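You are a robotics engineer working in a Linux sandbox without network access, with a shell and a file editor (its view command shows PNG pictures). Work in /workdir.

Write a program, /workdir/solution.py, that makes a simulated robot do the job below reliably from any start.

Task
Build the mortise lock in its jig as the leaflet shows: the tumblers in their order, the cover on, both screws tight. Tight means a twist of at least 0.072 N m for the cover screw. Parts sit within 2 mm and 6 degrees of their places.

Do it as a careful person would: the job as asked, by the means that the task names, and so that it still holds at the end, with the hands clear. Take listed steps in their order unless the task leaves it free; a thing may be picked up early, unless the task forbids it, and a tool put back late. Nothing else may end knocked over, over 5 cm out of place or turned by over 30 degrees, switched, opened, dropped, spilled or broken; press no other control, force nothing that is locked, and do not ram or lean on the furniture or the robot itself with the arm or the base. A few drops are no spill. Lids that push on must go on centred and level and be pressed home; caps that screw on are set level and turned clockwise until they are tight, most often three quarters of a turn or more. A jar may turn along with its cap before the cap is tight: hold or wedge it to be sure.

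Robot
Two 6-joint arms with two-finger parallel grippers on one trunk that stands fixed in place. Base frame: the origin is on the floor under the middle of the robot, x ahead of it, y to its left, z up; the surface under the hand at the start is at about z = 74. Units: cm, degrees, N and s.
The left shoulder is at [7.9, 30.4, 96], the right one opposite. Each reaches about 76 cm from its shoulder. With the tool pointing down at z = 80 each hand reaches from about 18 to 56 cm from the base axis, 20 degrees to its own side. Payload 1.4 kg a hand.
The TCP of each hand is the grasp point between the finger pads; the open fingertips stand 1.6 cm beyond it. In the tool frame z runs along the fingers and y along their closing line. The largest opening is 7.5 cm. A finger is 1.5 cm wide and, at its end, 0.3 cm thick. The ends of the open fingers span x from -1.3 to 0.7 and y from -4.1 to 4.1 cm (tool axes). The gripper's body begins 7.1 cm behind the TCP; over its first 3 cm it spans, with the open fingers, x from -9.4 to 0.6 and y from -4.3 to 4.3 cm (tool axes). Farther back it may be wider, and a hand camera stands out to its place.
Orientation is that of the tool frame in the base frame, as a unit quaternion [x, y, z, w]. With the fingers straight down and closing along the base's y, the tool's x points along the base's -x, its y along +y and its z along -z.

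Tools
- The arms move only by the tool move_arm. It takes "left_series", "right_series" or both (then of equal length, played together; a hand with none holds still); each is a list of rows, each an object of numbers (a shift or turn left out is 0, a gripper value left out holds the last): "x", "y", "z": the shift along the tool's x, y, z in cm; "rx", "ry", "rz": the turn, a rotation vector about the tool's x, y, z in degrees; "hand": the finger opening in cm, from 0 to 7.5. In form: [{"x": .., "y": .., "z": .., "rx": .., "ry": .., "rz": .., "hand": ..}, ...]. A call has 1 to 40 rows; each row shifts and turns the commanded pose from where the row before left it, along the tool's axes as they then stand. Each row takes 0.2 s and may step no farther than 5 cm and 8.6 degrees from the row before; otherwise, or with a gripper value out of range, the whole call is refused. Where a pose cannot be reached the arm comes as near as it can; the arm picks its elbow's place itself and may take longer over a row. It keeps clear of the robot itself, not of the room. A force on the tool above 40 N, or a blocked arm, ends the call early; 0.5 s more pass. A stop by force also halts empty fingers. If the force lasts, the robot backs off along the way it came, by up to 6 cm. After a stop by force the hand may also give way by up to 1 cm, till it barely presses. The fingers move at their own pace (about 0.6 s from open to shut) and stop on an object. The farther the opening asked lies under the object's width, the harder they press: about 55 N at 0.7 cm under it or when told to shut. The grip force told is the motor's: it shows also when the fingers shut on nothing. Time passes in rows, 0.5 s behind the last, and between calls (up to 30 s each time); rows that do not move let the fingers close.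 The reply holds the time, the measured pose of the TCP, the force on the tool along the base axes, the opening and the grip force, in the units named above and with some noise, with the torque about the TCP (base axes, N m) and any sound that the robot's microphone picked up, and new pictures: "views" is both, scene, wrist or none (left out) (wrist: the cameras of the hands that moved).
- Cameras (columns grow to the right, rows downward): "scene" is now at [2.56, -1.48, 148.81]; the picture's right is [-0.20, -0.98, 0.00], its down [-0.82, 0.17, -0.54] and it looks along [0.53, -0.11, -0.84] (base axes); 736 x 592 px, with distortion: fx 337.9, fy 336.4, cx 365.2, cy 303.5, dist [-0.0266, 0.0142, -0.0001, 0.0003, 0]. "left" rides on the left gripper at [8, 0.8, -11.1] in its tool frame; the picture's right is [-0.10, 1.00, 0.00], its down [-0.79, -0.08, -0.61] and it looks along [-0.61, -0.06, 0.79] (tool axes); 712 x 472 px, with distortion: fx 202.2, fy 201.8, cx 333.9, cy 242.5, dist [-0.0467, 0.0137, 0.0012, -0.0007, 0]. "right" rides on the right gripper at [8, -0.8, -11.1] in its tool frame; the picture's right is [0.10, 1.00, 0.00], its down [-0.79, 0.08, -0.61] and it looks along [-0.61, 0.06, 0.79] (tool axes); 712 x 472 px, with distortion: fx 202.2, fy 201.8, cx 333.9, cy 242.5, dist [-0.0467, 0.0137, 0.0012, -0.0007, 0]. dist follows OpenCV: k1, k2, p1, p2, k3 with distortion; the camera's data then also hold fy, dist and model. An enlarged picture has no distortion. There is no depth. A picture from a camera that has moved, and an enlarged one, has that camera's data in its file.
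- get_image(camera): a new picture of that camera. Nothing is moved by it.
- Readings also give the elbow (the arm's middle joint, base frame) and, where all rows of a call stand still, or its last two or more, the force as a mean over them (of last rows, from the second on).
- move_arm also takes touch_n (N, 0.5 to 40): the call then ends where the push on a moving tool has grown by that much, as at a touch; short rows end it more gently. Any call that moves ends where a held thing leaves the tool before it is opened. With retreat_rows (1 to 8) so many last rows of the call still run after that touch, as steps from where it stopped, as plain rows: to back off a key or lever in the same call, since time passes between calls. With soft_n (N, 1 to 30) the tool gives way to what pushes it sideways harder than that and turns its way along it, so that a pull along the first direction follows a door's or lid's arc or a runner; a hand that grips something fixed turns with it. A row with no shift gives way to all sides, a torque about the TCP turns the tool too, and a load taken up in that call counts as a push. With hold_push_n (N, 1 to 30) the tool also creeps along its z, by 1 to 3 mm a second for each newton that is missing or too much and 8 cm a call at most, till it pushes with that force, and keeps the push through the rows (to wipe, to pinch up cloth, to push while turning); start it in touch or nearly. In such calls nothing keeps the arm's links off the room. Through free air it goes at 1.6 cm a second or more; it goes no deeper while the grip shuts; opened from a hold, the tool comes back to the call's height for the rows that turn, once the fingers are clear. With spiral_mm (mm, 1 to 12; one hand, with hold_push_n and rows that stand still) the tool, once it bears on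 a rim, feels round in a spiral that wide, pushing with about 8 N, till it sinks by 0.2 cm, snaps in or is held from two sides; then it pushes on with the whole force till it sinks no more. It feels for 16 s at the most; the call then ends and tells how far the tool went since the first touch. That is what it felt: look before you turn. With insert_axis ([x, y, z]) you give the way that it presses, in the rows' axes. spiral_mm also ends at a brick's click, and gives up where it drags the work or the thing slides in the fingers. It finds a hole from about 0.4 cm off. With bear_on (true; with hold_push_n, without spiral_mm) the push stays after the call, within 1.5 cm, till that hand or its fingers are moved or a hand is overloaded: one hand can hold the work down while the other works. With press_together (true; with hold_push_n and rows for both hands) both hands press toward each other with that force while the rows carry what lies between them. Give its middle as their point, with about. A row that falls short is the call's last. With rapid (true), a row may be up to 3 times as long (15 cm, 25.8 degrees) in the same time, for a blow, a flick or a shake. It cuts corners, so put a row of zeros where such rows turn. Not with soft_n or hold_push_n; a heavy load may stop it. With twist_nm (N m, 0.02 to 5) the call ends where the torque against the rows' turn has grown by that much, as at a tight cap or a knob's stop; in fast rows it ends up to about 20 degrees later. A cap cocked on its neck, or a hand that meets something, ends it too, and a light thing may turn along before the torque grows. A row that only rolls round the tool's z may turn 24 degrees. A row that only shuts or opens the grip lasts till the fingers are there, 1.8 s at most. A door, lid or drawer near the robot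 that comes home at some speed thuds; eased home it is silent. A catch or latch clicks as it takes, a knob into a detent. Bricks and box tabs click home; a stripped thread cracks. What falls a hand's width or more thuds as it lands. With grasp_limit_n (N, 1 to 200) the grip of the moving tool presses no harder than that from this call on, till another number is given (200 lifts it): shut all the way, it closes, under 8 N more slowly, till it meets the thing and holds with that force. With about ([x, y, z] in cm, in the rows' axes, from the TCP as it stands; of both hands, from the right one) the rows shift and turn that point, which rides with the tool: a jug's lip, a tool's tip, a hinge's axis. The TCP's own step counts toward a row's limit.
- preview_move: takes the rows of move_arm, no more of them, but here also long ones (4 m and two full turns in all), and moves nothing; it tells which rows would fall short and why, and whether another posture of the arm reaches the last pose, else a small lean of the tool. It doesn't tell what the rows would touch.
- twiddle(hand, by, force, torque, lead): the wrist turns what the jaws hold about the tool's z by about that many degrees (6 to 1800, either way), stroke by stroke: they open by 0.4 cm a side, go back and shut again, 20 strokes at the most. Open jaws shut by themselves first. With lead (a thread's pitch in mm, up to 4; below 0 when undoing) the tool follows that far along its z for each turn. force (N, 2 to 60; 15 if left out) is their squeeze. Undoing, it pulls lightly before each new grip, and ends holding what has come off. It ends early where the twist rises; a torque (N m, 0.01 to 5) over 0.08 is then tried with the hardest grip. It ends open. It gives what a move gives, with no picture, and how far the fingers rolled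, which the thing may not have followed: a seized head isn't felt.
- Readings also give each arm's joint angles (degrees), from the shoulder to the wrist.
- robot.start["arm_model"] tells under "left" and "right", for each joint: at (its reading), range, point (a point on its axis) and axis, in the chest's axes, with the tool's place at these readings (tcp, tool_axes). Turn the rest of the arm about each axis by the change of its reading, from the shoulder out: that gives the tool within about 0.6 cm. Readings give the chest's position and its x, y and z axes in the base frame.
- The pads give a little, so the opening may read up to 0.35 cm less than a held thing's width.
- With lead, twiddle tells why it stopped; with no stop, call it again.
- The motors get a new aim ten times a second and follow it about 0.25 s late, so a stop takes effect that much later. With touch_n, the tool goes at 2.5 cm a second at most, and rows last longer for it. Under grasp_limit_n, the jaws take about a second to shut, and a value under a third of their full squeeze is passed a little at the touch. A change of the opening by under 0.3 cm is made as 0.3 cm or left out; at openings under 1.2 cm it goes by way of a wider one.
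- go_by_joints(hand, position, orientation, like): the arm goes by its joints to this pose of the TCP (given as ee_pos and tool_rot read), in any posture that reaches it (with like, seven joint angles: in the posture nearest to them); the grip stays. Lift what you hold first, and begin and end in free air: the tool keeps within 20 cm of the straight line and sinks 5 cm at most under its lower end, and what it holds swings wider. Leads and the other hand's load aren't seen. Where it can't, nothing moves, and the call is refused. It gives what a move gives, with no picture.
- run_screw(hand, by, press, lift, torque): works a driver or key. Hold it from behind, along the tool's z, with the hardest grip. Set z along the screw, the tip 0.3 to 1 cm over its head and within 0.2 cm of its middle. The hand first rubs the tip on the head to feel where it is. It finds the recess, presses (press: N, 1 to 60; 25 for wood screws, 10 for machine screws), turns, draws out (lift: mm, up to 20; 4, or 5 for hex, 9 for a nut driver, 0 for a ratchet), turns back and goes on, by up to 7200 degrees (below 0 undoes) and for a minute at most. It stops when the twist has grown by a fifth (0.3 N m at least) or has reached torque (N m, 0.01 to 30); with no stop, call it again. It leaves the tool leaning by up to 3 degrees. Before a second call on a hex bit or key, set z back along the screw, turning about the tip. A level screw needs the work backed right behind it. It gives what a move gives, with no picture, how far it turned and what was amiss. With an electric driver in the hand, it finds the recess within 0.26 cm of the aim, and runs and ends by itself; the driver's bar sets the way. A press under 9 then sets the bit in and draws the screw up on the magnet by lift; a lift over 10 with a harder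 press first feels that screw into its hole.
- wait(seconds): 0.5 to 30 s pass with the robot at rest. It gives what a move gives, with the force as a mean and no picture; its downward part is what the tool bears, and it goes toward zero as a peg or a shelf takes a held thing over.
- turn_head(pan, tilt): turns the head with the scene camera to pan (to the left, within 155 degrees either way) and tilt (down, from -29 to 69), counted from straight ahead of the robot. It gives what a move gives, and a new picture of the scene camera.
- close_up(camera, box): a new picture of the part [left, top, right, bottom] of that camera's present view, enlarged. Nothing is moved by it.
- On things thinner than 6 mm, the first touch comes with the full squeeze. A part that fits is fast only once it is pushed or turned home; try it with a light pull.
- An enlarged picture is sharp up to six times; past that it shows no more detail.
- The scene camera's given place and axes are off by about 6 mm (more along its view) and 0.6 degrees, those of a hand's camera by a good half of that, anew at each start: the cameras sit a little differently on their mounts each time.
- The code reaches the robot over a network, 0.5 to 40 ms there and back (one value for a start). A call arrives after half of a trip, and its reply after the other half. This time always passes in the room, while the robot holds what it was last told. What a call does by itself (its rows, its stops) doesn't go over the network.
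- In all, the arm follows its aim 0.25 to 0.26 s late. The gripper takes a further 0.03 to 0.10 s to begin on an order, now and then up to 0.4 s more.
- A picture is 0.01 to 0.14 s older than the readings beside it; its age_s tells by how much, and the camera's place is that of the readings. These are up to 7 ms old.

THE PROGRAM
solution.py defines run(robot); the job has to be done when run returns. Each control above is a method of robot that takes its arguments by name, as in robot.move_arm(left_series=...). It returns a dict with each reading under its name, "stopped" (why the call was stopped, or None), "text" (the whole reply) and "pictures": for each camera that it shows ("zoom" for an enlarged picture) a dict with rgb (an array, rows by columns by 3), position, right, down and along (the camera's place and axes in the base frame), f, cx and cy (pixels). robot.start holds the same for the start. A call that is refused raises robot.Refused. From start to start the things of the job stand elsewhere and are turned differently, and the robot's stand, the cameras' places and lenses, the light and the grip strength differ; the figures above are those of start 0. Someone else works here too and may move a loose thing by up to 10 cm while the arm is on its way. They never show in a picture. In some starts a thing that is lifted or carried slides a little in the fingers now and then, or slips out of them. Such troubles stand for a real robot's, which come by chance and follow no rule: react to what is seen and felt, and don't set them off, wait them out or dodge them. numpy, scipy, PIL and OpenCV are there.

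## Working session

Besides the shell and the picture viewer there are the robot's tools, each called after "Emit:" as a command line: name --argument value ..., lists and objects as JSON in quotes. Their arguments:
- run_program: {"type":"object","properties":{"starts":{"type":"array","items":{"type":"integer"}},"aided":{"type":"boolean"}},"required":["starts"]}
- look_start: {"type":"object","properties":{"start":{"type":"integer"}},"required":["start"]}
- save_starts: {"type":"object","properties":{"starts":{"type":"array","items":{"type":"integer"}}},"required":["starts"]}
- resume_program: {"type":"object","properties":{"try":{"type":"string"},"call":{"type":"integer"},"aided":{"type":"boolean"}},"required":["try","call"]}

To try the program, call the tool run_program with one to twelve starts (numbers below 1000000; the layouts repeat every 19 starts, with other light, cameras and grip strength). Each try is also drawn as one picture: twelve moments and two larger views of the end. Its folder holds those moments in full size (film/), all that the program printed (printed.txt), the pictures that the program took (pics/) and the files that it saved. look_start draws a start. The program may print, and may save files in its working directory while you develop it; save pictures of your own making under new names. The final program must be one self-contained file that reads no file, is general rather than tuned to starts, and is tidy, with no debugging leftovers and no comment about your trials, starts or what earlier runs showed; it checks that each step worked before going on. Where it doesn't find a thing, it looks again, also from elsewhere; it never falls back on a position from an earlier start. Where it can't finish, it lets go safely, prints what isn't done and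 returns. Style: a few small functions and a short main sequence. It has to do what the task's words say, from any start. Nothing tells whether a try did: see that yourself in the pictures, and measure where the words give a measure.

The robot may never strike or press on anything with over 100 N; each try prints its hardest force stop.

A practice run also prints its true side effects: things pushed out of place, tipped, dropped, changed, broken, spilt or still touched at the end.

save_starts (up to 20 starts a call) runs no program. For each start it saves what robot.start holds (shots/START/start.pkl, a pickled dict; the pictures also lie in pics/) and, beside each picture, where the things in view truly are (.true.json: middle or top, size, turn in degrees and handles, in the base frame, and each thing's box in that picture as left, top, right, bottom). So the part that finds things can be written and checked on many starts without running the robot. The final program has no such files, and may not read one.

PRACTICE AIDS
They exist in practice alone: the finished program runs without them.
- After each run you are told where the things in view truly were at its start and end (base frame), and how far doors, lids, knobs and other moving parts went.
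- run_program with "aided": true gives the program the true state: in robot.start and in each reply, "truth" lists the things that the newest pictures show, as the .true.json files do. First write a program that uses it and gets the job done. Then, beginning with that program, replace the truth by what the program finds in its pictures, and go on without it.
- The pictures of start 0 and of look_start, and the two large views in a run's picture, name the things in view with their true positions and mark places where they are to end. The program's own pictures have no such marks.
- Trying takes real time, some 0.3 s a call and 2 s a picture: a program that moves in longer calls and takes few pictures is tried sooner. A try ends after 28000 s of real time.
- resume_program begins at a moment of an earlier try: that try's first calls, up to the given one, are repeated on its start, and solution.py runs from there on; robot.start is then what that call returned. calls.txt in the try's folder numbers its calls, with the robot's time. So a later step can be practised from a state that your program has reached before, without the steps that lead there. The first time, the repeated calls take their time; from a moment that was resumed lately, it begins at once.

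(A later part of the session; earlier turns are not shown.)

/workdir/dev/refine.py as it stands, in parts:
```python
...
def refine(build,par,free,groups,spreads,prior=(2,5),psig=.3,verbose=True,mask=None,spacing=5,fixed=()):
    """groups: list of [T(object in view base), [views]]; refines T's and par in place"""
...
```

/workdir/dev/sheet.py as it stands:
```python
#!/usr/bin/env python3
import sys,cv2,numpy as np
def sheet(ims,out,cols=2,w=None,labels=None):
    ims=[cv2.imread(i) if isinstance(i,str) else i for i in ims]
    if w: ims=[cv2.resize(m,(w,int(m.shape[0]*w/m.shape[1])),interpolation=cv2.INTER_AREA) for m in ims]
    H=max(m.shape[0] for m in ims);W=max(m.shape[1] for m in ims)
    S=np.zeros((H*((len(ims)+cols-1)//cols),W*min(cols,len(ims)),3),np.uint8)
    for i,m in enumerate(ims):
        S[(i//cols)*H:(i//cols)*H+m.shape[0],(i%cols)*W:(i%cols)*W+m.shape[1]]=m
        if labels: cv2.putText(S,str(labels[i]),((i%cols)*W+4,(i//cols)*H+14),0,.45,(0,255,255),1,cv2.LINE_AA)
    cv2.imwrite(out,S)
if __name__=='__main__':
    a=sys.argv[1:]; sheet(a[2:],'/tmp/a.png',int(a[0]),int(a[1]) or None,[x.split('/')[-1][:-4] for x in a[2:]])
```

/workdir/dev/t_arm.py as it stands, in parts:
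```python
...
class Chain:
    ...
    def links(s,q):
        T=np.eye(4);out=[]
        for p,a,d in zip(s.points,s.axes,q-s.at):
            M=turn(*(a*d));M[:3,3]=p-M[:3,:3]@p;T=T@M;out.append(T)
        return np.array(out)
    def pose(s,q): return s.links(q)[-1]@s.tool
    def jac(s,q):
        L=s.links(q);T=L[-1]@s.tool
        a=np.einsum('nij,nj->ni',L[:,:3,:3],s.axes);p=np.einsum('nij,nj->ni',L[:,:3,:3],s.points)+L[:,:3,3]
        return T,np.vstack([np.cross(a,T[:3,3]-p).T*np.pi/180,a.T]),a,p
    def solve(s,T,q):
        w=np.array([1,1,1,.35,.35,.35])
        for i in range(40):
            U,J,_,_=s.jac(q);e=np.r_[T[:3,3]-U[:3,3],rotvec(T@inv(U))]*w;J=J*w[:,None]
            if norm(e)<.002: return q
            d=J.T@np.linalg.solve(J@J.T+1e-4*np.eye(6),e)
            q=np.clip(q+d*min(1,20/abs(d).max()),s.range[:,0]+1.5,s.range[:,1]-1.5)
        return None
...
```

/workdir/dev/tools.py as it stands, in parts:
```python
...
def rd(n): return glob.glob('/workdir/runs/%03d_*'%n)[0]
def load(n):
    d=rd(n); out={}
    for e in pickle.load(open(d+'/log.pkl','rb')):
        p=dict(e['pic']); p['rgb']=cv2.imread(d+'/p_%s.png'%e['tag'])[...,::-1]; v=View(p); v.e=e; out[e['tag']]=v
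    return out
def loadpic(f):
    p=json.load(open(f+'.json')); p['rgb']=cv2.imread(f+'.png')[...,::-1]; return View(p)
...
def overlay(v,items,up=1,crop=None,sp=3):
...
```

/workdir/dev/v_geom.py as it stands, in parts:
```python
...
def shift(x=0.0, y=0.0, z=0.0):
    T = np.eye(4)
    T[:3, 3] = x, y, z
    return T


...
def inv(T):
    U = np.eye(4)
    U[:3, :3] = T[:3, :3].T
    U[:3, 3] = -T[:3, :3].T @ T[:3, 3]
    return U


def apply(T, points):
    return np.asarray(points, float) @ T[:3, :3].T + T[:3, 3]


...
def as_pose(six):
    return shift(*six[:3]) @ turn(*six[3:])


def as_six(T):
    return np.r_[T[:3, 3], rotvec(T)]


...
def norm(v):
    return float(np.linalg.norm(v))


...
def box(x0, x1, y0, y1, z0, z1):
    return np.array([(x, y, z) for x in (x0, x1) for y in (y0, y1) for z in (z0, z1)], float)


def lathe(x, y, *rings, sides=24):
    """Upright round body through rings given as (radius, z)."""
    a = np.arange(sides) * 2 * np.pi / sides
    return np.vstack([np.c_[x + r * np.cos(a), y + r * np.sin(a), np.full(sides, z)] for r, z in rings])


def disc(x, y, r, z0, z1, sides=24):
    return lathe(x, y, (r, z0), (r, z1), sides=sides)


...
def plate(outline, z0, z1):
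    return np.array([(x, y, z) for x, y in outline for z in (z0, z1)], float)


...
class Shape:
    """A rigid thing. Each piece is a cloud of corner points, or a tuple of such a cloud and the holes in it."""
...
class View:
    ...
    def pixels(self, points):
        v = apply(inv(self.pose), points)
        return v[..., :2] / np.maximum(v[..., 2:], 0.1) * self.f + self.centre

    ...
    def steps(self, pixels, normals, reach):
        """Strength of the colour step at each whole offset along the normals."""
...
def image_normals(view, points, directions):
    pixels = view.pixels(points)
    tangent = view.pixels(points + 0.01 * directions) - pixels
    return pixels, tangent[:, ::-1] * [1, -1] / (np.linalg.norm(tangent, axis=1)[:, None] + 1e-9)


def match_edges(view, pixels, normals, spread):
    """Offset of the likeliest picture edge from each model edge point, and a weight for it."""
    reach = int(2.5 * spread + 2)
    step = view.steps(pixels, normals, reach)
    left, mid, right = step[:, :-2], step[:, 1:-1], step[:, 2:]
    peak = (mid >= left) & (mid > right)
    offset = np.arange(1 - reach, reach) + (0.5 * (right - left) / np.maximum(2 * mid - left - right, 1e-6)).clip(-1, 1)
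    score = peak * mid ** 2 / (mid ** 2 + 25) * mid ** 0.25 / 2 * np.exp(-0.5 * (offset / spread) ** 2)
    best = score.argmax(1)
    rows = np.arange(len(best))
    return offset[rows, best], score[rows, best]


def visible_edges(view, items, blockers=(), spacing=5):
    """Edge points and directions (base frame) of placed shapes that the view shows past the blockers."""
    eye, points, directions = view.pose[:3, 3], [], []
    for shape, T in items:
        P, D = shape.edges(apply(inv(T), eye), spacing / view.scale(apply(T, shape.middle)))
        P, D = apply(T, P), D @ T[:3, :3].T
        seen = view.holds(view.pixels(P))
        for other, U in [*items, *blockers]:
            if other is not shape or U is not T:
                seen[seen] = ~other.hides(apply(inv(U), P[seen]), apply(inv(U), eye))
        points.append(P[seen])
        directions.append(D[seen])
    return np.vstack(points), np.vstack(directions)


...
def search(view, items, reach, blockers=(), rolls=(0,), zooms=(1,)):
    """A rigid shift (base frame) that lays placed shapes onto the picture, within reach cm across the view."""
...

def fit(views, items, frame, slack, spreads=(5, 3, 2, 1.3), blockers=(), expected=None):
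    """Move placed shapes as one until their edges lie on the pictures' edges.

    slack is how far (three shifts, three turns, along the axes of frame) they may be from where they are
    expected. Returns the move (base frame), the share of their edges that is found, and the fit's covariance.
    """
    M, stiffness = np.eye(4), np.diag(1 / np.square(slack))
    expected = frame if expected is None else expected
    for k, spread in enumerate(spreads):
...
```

View /tmp/a.png

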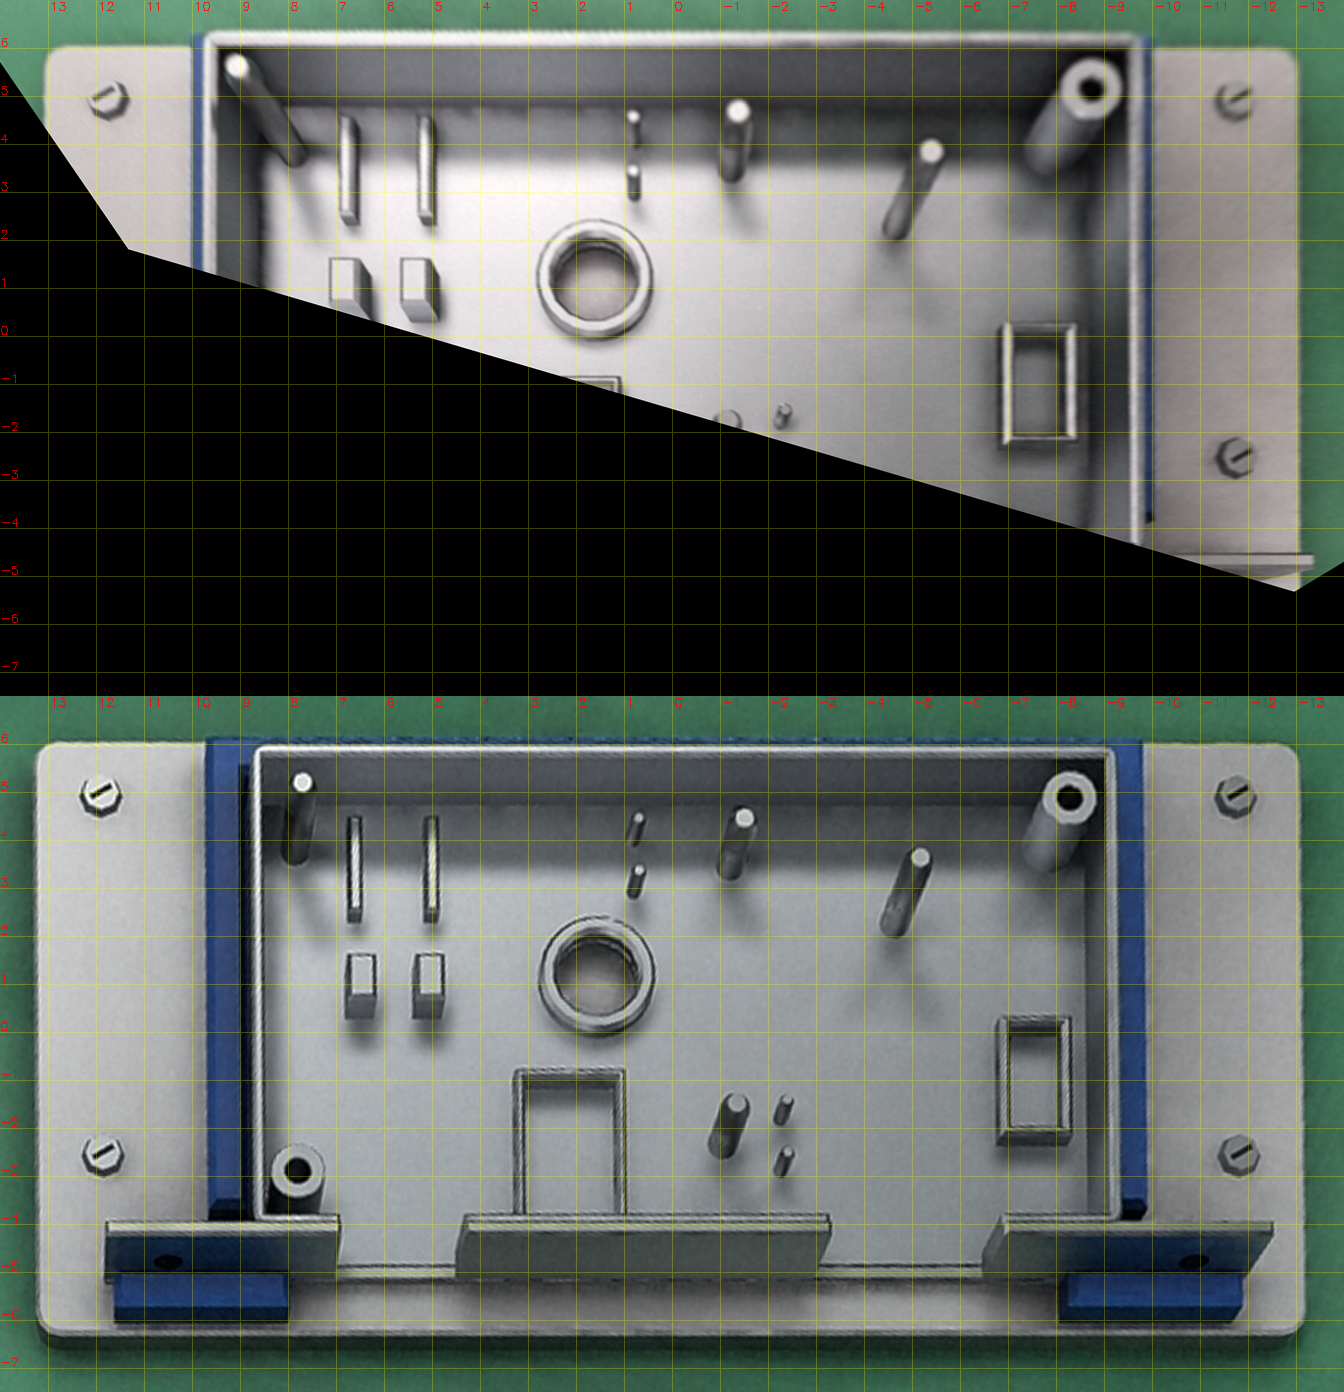

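```bash
cd /workdir/dev; cat > case2.py <<'EOF'
from refine import *
from types import SimpleNamespace as NS
import case_fit
def bev(x0,x1,y0,y1,z0,z1,cx0,cx1,cy0,cy1,cz):
    return np.vstack([box(x0,x1,y0,y1,z0,z1-cz),box(x0+cx0,x1-cx1,y0+cy0,y1-cy1,z1,z1)[::2]])
def frame(x,y,a,b,w,h): return (box(x-a-w,x+a+w,y-b-w,y+b+w,0,h),box(x-a,x+a,y-b,y+b,0,h))
def pin(x,y,r,h,rt,c): return lathe(x,y,(r,0),(r,h-c),(rt,h),sides=16)
def rounded(x0,x1,y0,y1,r,n=4):
    return [(x+r*np.cos(a),y+r*np.sin(a)) for k,(x,y) in enumerate([(x1-r,y1-r),(x0+r,y1-r),(x0+r,y0+r),(x1-r,y0+r)]) for a in np.linspace(k,k+1,n)*np.pi/2]
def build(q):
    p=NS(**q);H=p.H;t=p.t;X=p.X;Y=8.8
    P=[box(X-t,X,-Y,Y,0,H),box(-X,X,Y-t,Y,0,H),box(-X,X,-Y,t-Y,0,H),box(p.fx,X,-Y,Y,p.b,0)]
    for y0,y1,e0,e1,c0,c1 in((-Y,p.d0,-p.fl,p.d0,0,p.c),(p.d1,p.l0,p.d1,p.l0,p.c,p.c),(p.l1,Y,p.l1,p.fl,p.c,0)):
        P+=[bev(-X,t-X,y0,y1,0,H,0,0,c0,c1,.1),bev(p.fx,-X,e0,e1,p.b,p.FH,p.fc,0,c0,c1,p.fc)]
    P+=[frame(p.mx,p.my,p.ma,p.mb,p.mw,p.mh),frame(p.sx,p.sy,p.sa,p.sb,p.sw,p.sh)]
    P+=[(disc(p.hx,p.hy,p.hR,0,p.hh),disc(p.hx,p.hy,p.hr,0,p.hh))]
    for s in(-1,1):
        P+=[box(p.bx0,p.bx1,p.ly+s*p.by0,p.ly+s*p.by1,0,p.bh),box(p.rx0,p.rx1,p.ly+s*p.ry0,p.ly+s*p.ry1,0,p.rh)]
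        P+=[(disc(s*p.ax,-s*p.ay,p.aR,0,p.aH),disc(s*p.ax,-s*p.ay,p.ar,.5,p.aH))]
    P+=[pin(p.Dx,p.Dy,p.Dr,p.Dh,p.Dt,p.Dc),pin(p.Tx,p.Ty,p.Tr,p.Th,p.Tt,p.Dc),pin(p.Rx,p.Ry,p.Rr,p.Rh,p.Rt,p.Rc),pin(p.Cx,p.Cy,p.Rr,p.Rh,p.Rt,p.Rc)]
    P+=[pin(x,y,p.sr,p.ph,p.st,.1) for x,y in((p.s1x,p.s1y),(p.s2x,p.s1y),(p.s3x,p.s3y),(p.s4x,p.s3y))]
    P+=[plate(rounded(p.jx0,p.jx1,-p.jy,p.jy,.5),p.jb,p.b),box(p.kx1-.8,p.kx1,-p.ky1,p.ky1,p.b,p.kh)]
    for s in(-1,1):
        P+=[box(p.kx0,p.kx1,s*p.ky0,s*p.ky1,p.b,p.kh),bev(p.nx0,p.nx1,s*p.ny0,s*p.ny1,p.b,p.nh,p.nc,0,s*p.nc,s*p.nc,p.nc)]
        P+=[disc(x,s*p.Jy,p.Jr,p.b,p.Jh,8) for x in(p.Jx0,p.Jx1)]
    return P
def dark(v,W):
    if not hasattr(v,'dark'):
        m=(v.rgb.max(2)<48).astype(np.uint8);m=cv2.morphologyEx(m,cv2.MORPH_OPEN,np.ones((15,15)));v.dark=cv2.dilate(m,np.ones((13,13)))
    p=np.clip(v.pixels(W).round().astype(int),0,v.size-1);return v.dark[p[:,1],p[:,0]]>0
if __name__=='__main__':
    par,Ts=pickle.load(open('case.pkl','rb'))
    par.update(X=4.9,t=.2,H=1.6,aH=1.6,b=-.2,c=.1,fc=.05,FH=1.8,fl=11.8,fx=-5.2,jx0=-6.2,jx1=6.,jy=13.1,jb=-1.,kx0=-4.2,kx1=5.75,ky0=8.85,ky1=9.65,kh=.7,nx0=-6.05,nx1=-5.25,ny0=8,ny1=11.7,nh=.5,nc=.1,Jy=11.8,Jr=.45,Jh=0.05,Jx0=-2.55,Jx1=4.9)
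    V=load(6);groups=[[T,[V[a+g] for a in('c','cl','cr')]] for g,T in zip('0235',Ts)]
    V=load(10);K=pickle.load(open('k10.pkl','rb'));groups+=[[K[k],[V[k]]] for k in K]
    groups.append([as_pose([44.12,-14.626,74.489,-0.63,-0.254,-0.319]),[loadpic(rd(4)+'/pics/006_zoom')]])
    new=[k for k in par if k[0] in'jknJ' or k in('FH','fl','fx','b')]
    refine(build,par,new,groups,[5,4,4,3],mask=dark,spacing=8)
    S=refine(build,par,list(par),groups,[3,3,2.5,2,2,1.5,1.5,1.2,1.2],mask=dark,spacing=8)
    pickle.dump((par,[g[0] for g in groups]),open('case2.pkl','wb'))
    sheet([overlay(groups[g][1][0],[(S,groups[g][0])],2,sp=5)[:700,200:1200] for g in(-3,7)],'/tmp/a.png',1)
EOF
time python3 case2.py
```

```text
n 80024 meanw 0.925 fl=11.822(6)  fx=-5.194(1)  FH=1.849(2)  b=-0.278(2)  jx0=-6.203(1)  jx1=6.187(5)  jy=13.200(3)  jb=-1.047(4)  kx0=-4.042(10)  kx1=5.785(4)  ky0=8.908(3)  ky1=9.678(1)  kh=0.475(3)  nx0=-6.007(2)  nx1=-5.283(3)  ny0=8.017(4)  ny1=11.614(7)  nh=0.564(3)  nc=-0.002(2)  Jy=11.822(4)  Jr=0.400(3)  Jh=-0.088(6)  Jx0=-2.489(5)  Jx1=5.002(6)
n 80076 meanw 0.793 H=1.579(2)  t=0.245(1)  d0=-6.355(5)  d1=-2.845(5)  l0=4.540(5)  l1=7.052(5)  fl=11.796(6)  fx=-5.231(2)  FH=1.833(2)  mx=-2.711(2)  my=2.198(2)  ma=1.446(2)  mb=0.941(1)  mw=0.202(2)  mh=0.418(3)  sx=-1.218(3)  sy=-7.393(2)  sa=1.066(3)  sb=0.561(2)  sw=0.156(2)  sh=0.396(4)  hx=0.987(3)  hy=1.596(2)  hR=1.196(2)  hr=0.858(2)  hh=0.253(3)  bx0=0.202(3)  bx1=1.147(5)  ly=5.806(1)  by0=0.397(2)  by1=1.004(2)  bh=0.709(4)  rx0=2.209(5)  rx1=4.208(10)  ry0=0.641(2)  ry1=0.941(2)  rh=0.358(4)  ax=3.817(3)  ay=7.878(3)  aR=0.542(2)  ar=0.227(4)  Dx=3.707(6)  Dy=7.810(4)  Dr=0.297(4)  Dh=2.238(10)  Dt=0.187(7)  Dc=0.224(25)  Tx=2.203(4)  Ty=-4.612(2)  Tr=0.293(2)  Th=2.247(9)  Tt=0.185(4)  Rx=3.399(4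)  Ry=-1.208(3)  Rr=0.293(1)  Rh=1.605(6)  Rt=0.183(2)  Rc=0.182(14)  Cx=-2.412(3)  Cy=-1.005(2)  sr=0.141(1)  ph=0.748(6)  st=0.090(3)  s1x=-2.950(4)  s2x=-1.866(4)  s1y=-2.203(3)  s3x=2.865(5)  s4x=3.945(6)  s3y=0.794(3)  X=4.910(1)  aH=1.650(4)  b=-0.289(2)  c=-0.013(6)  fc=0.003(1)  jx0=-6.229(2)  jx1=6.181(6)  jy=13.186(3)  jb=-1.058(4)  kx0=-4.022(11)  kx1=5.767(5)  ky0=8.899(4)  ky1=9.665(2)  kh=0.484(4)  nx0=-6.019(3)  nx1=-5.274(4)  ny0=7.998(4)  ny1=11.597(8)  nh=0.536(4)  nc=-0.000(2)  Jy=11.794(5)  Jr=0.367(3)  Jh=-0.079(7)  Jx0=-2.518(7)  Jx1=4.973(8)
real	0m31.356s
user	0m43.916s
sys	0m2.695s
```

View /tmp/a.png

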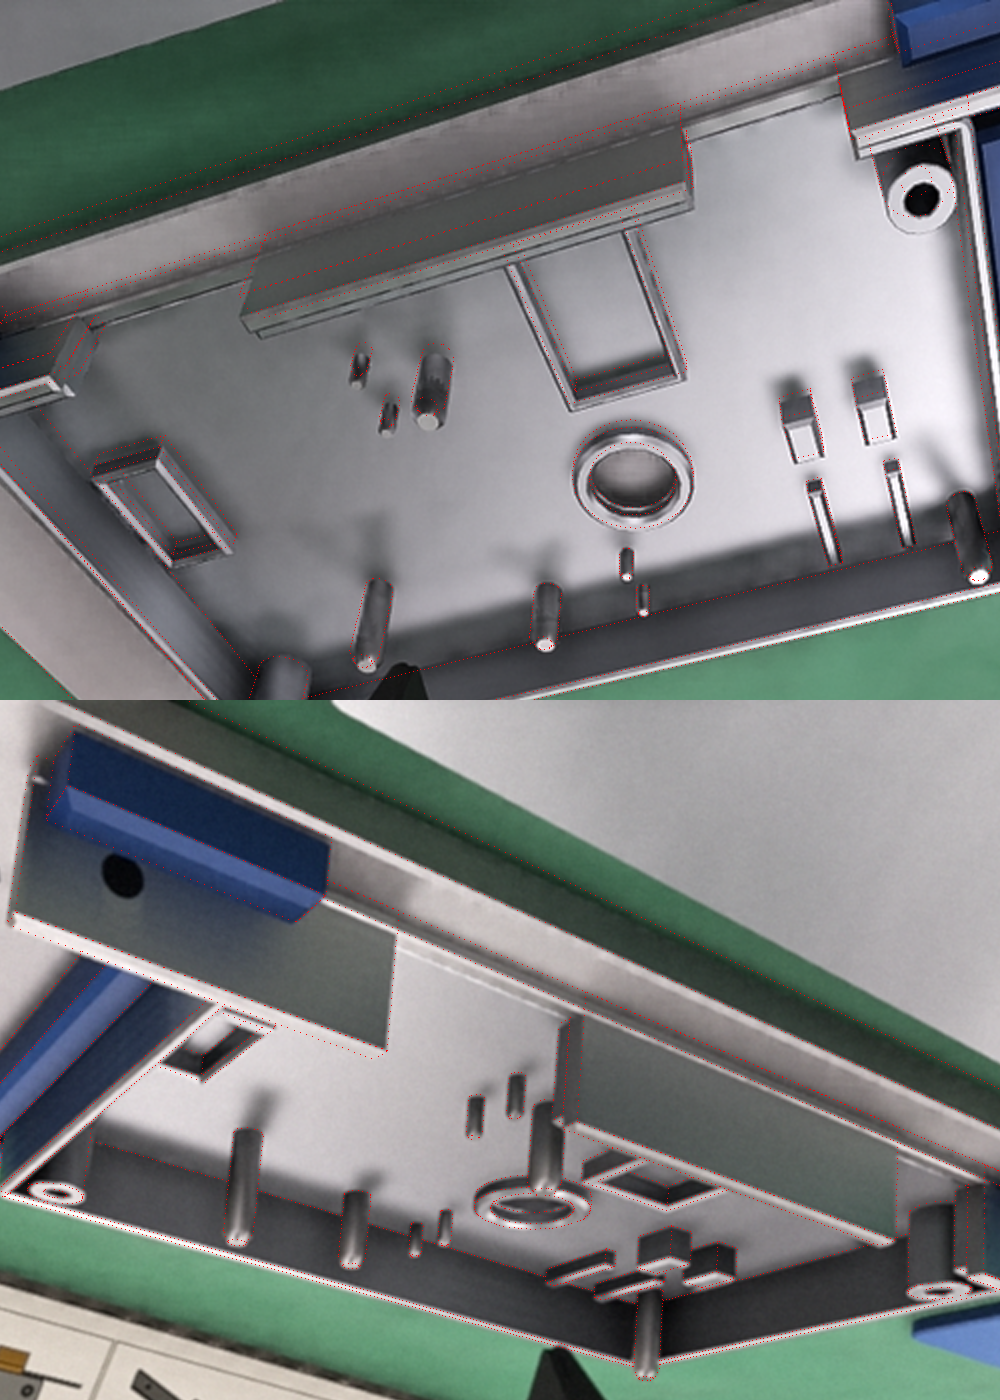

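```bash
cd /workdir/dev; python3 - <<'EOF'
s=open('v_geom.py').read()
i=s.index('def match_edges');j=s.index('def visible_edges')
old=s[i:j]
open('tools.py','a').write('\n'+old)
s=s[:i]+'''def edge_candidates(view, pixels, normals, reach, keep=5):
    """Offsets and strengths of the clearest picture edges across each model edge point."""
    step = view.steps(pixels, normals, reach)
    left, mid, right = step[:, :-2], step[:, 1:-1], step[:, 2:]
    offset = np.arange(1 - reach, reach) + (0.5 * (right - left) / np.maximum(2 * mid - left - right, 1e-6)).clip(-1, 1)
    strength = ((mid >= left) & (mid > right)) * mid ** 2 / (mid ** 2 + 25) * mid ** 0.25 / 2
    best = np.argsort(-strength, axis=1)[:, :keep]
    return np.take_along_axis(offset, best, 1), np.take_along_axis(strength, best, 1)


'''+s[j:]
i=s.index('def fit(')
s=s[:i]+'''def fit(views, items, frame, slack, spread=4.0, blockers=(), expected=None):
    """Move placed shapes as one until their edges lie on the pictures' edges, starting about spread pixels off.

    slack is how far (three shifts, three turns, along the axes of frame) they may be from where they are
    expected. Returns the move (base frame), how well their edges are found (0 to 1), and the fit's covariance.
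    """
    M, stiffness = np.eye(4), np.diag(1 / np.square(slack))
    expected = frame if expected is None else expected
    for wide, narrow in (spread, spread / 2), (spread / 2, 1.2), (1.5, 1.0):
        F, J, offset, strength = M @ frame, [], [], []
        for view in views:
            P, D = visible_edges(view, [(shape, M @ T) for shape, T in items], blockers)
            if len(P):
                pixels, normals = image_normals(view, P, D)
                G = np.stack([((view.pixels(P + axis * 1e-3) - pixels) * normals).sum(1) * 1e3 for axis in F[:3, :3].T], 1)
                J.append(np.c_[G, np.radians(np.cross(apply(inv(F), P), G))])
                o, s = edge_candidates(view, pixels, normals, int(2.5 * wide + 3))
                offset.append(o)
                strength.append(s)
        if sum(map(len, J)) < 12:
            return M, 0.0, np.linalg.inv(stiffness)
        J, offset, strength, x = np.vstack(J), np.vstack(offset), np.vstack(strength), np.zeros(6)
        pull = stiffness @ as_six(inv(expected) @ F)
        for sigma in np.geomspace(wide, narrow, 14):
            like = strength * np.exp(-0.5 * ((offset - (J @ x)[:, None]) / sigma) ** 2)
            total = like.sum(1)
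            w = total / (total + 0.35) / (1 + sigma) ** 2
            A = J.T @ (J * w[:, None]) + stiffness
            x = np.linalg.solve(A, J.T @ (w * (like * offset).sum(1) / (total + 1e-9)) - pull)
        M = F @ as_pose(x) @ inv(frame)
    return M, float(np.mean(total / (total + 0.1))), np.linalg.inv(A)
'''
open('v_geom.py','w').write(s)
EOF
cat > v_case.py <<'EOF'


# ---------------------------------------------------------------- the lock
# The lock's frame lies in the middle of the case's floor: x to the back wall, y to the latch end, z up.

def rounded(x0, x1, y0, y1, r):
    middles = (x1 - r, y1 - r), (x0 + r, y1 - r), (x0 + r, y0 + r), (x1 - r, y0 + r)
    return [(x + r * np.cos(a), y + r * np.sin(a))
            for k, (x, y) in enumerate(middles) for a in np.linspace(k, k + 1, 4) * np.pi / 2]


def pocket(x, y, a, b, wall):
    return box(x - a - wall, x + a + wall, y - b - wall, y + b + wall, 0, 0.4), box(x - a, x + a, y - b, y + b, 0, 0.4)


def pin(x, y, r, height):
    return lathe(x, y, (r, 0), (r, height - 0.7 * r), (0.62 * r, height), sides=16)


SCREW_HOLES = (-3.8, 7.9), (3.8, -7.9)
CASE = Shape(
    box(-5.2, 4.9, -8.8, 8.8, -0.25, 0), box(4.65, 4.9, -8.8, 8.8, 0, 1.6),
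    box(-4.9, 4.9, 8.55, 8.8, 0, 1.6), box(-4.9, 4.9, -8.8, -8.55, 0, 1.6),
    *[box(-4.9, -4.65, a, b, 0, 1.6) for a, b in ((-8.8, -6.35), (-2.85, 4.55), (7.05, 8.8))],
    *[box(-5.2, -4.9, a, b, -0.25, 1.83) for a, b in ((-11.8, -6.35), (-2.85, 4.55), (7.05, 11.8))],
    pocket(-2.7, 2.2, 1.45, 0.95, 0.2), pocket(-1.2, -7.4, 1.05, 0.55, 0.17),
    (disc(1, 1.6, 1.2, 0, 0.25), disc(1, 1.6, 0.86, 0, 0.25)),
    *[box(0.2, 1.15, y - 0.3, y + 0.3, 0, 0.7) for y in (5.1, 6.5)],
    *[box(2.2, 4.2, y - 0.15, y + 0.15, 0, 0.35) for y in (5.0, 6.6)],
    *[(disc(x, y, 0.55, 0, 1.62), disc(x, y, 0.23, 0.5, 1.62)) for x, y in SCREW_HOLES],
    pin(3.7, 7.8, 0.3, 2.25), pin(2.2, -4.6, 0.3, 2.25), pin(3.4, -1.2, 0.3, 1.6), pin(-2.4, -1, 0.3, 1.6),
    *[pin(x, y, 0.145, 0.75) for x, y in ((-2.95, -2.2), (-1.85, -2.2), (2.85, 0.8), (3.95, 0.8))])
JIG = Shape(
    plate(rounded(-6.2, 6.2, -13.2, 13.2, 0.5), -1.05, -0.27), box(4.97, 5.77, -9.67, 9.67, -0.27, 0.5),
    *[box(-4, 5.77, s * 8.88, s * 9.67, -0.27, 0.5) for s in (-1, 1)],
    *[box(-6.02, -5.27, s * 8, s * 11.6, -0.27, 0.53) for s in (-1, 1)],
    *[disc(x, y, 0.38, -0.27, -0.07, 8) for x in (-2.5, 5) for y in (-11.8, 11.8)])
EOF
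cat > t2.py <<'EOF'
from tools import *
exec(open('v_case.py').read())
V=load(10);T0=shift(50.55,-5,75.05);out={};rng=np.random.default_rng(0)
for k,v in V.items():
    if k[0]!='k':continue
    it=lambda T:[(CASE,T),(JIG,T)]
    t=time.time();T1=search(v,it(T0),2.0,rolls=(-4,-2,0,2,4),zooms=(.96,1,1.04))[0]@T0;R=[]
    for sp in(4,6,9,6,6):
        T=T1 if len(R)<3 else R[0][1]@as_pose(rng.normal(size=6)*[.1,.1,.1,.7,.7,.7])
        t=time.time();M,q,C=fit([v],it(T),T,[1,1,1,4,4,4],sp);R.append((q,M@T))
    q,T=max(R,key=lambda a:a[0]);out[k]=T
    e=[norm(as_six(inv(T)@U)*[10,10,10,1,1,1]) for _,U in R]
    if max(e)>.2: print(k,np.round([r[0] for r in R],2),np.round(e,1),'t %.2f'%(time.time()-t))
pickle.dump(out,open('k10.pkl','wb'))
EOF
python3 t2.py
cat > cal.py <<'EOF'
from tools import *
from scipy.optimize import least_squares
exec(open('t_arm.py').read())
st=pickle.load(open('../shots/7/start.pkl','rb'));V=load(10);K=pickle.load(open('k10.pkl','rb'));T0=shift(50.55,-5,75.05);CAL={}
def torques(ch,q):
    L=ch.links(q);T,J,a,p=ch.jac(q)
    com=[p[0],(p[1]+p[2])/2,(p[2]+p[3])/2,(p[3]+p[4])/2,p[5],apply(T,[-3.5,0,-11])];m=[0,1.4,1.0,.45,.4,.75]
    return np.array([sum(m[k]*a[j]@np.cross(com[k]-p[j],[0,0,-.0981]) for k in range(j,6)) for j in range(6)])
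def model(ch,q,Tcam,x):
    tq=torques(ch,q);dq=x[:6]+x[6:12]*tq+x[12:18]*np.tanh(tq/.05)
    return ch.pose(q+dq)@inv(ch.pose(q))@Tcam@as_pose(x[18:24])
if __name__=='__main__':
  for side in('right','left'):
    ch=Chain(st['arm_model'][side],np.array(st['chest position']));D=[]
    for k,T in K.items():
        if k[1]==side[0]: D.append((np.delete(V[k].e['last'][side+'_joint angles'],2),V[k].pose,inv(T)@V[k].pose))
    print(np.array([torques(ch,d[0]) for d in D[:3]]))
    for name,sig in(('offs',[2]*6+[1e-4]*12),('offs+k',[2]*6+[1]*6+[1e-4]*6),('all',[2]*6+[1]*6+[.5]*6)):
        sig=np.array(sig+[.3]*3+[.4]*3+[.1,.1,.03,.01,.01,.1])
        def res(x): return np.array([as_six(inv(model(ch,q,Tc,x)@shift(z=14))@T0@as_pose(x[24:])@Tm@shift(z=14)) for q,Tc,Tm in D])
        s=least_squares(lambda x:np.r_[(res(x)/[.05,.05,.05,.2,.2,.2]).ravel(),x/sig],np.zeros(30))
        print(side,name,'rms',res(s.x).std(0));
        if name=='offs+k': CAL[side]=s.x
        if name!='offs': print(s.x.reshape(-1,6).round(2))
  pickle.dump(CAL,open('cal7.pkl','wb'))
EOF
python3 cal.py
```

```text
kl23 [0.69 0.73 0.83 0.83 0.83] [2.6 1.5 0.  0.  0. ] t 0.06
[[ 0.    12.719  5.648  0.459 -0.065 -0.001]
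 [ 0.    11.959  5.448  0.526  0.09  -0.   ]
 [ 0.    11.689  5.335  0.288 -0.089  0.001]]
right offs rms [0.113 0.052 0.076 0.151 0.181 0.158]
right offs+k rms [0.102 0.033 0.062 0.206 0.168 0.16 ]
[[ 0.62 -1.69  0.7  -1.12  1.51 -1.47]
 [ 0.    0.08  0.05  0.33  0.02  0.  ]
 [ 0.   -0.    0.   -0.    0.    0.  ]
 [-0.    0.01  0.15  0.48 -0.   -0.07]
 [-0.05 -0.13 -0.    0.    0.    0.08]]
right all rms [0.1   0.033 0.063 0.203 0.167 0.165]
[[ 0.63 -1.6   0.67 -1.    1.51 -1.44]
 [-0.    0.08  0.05  0.37 -0.71  0.  ]
 [ 0.   -0.1   0.04 -0.06  0.17  0.  ]
 [-0.01  0.01  0.18  0.38 -0.01 -0.08]
 [-0.05 -0.12 -0.    0.    0.    0.07]]
[[ 0.     9.995  5.24   0.454  0.02   0.   ]
 [ 0.    11.874  5.611  0.539 -0.066 -0.001]
 [ 0.    11.448  5.563  0.666  0.058 -0.   ]]
left offs rms [0.125 0.095 0.059 0.121 0.146 0.136]
left offs+k rms [0.114 0.06  0.059 0.142 0.141 0.153]
[[ 1.02 -1.82  0.35 -1.58  2.79  2.64]
 [ 0.    0.09  0.01  0.73  0.1   0.01]
 [ 0.   -0.    0.   -0.    0.    0.  ]
 [-0.12 -0.37  0.31  0.2   0.23  0.09]
 [ 0.34 -0.02  0.01 -0.    0.01 -0.18]]
left all rms [0.111 0.06  0.06  0.148 0.132 0.15 ]
[[ 1.02 -1.76  0.33 -1.42  2.76  2.64]
 [ 0.    0.09  0.01  0.8  -0.56  0.01]
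 [ 0.   -0.11  0.02 -0.17  0.17  0.05]
 [-0.11 -0.38  0.33  0.17  0.26  0.11]
 [ 0.33 -0.02  0.01 -0.    0.01 -0.19]]
```

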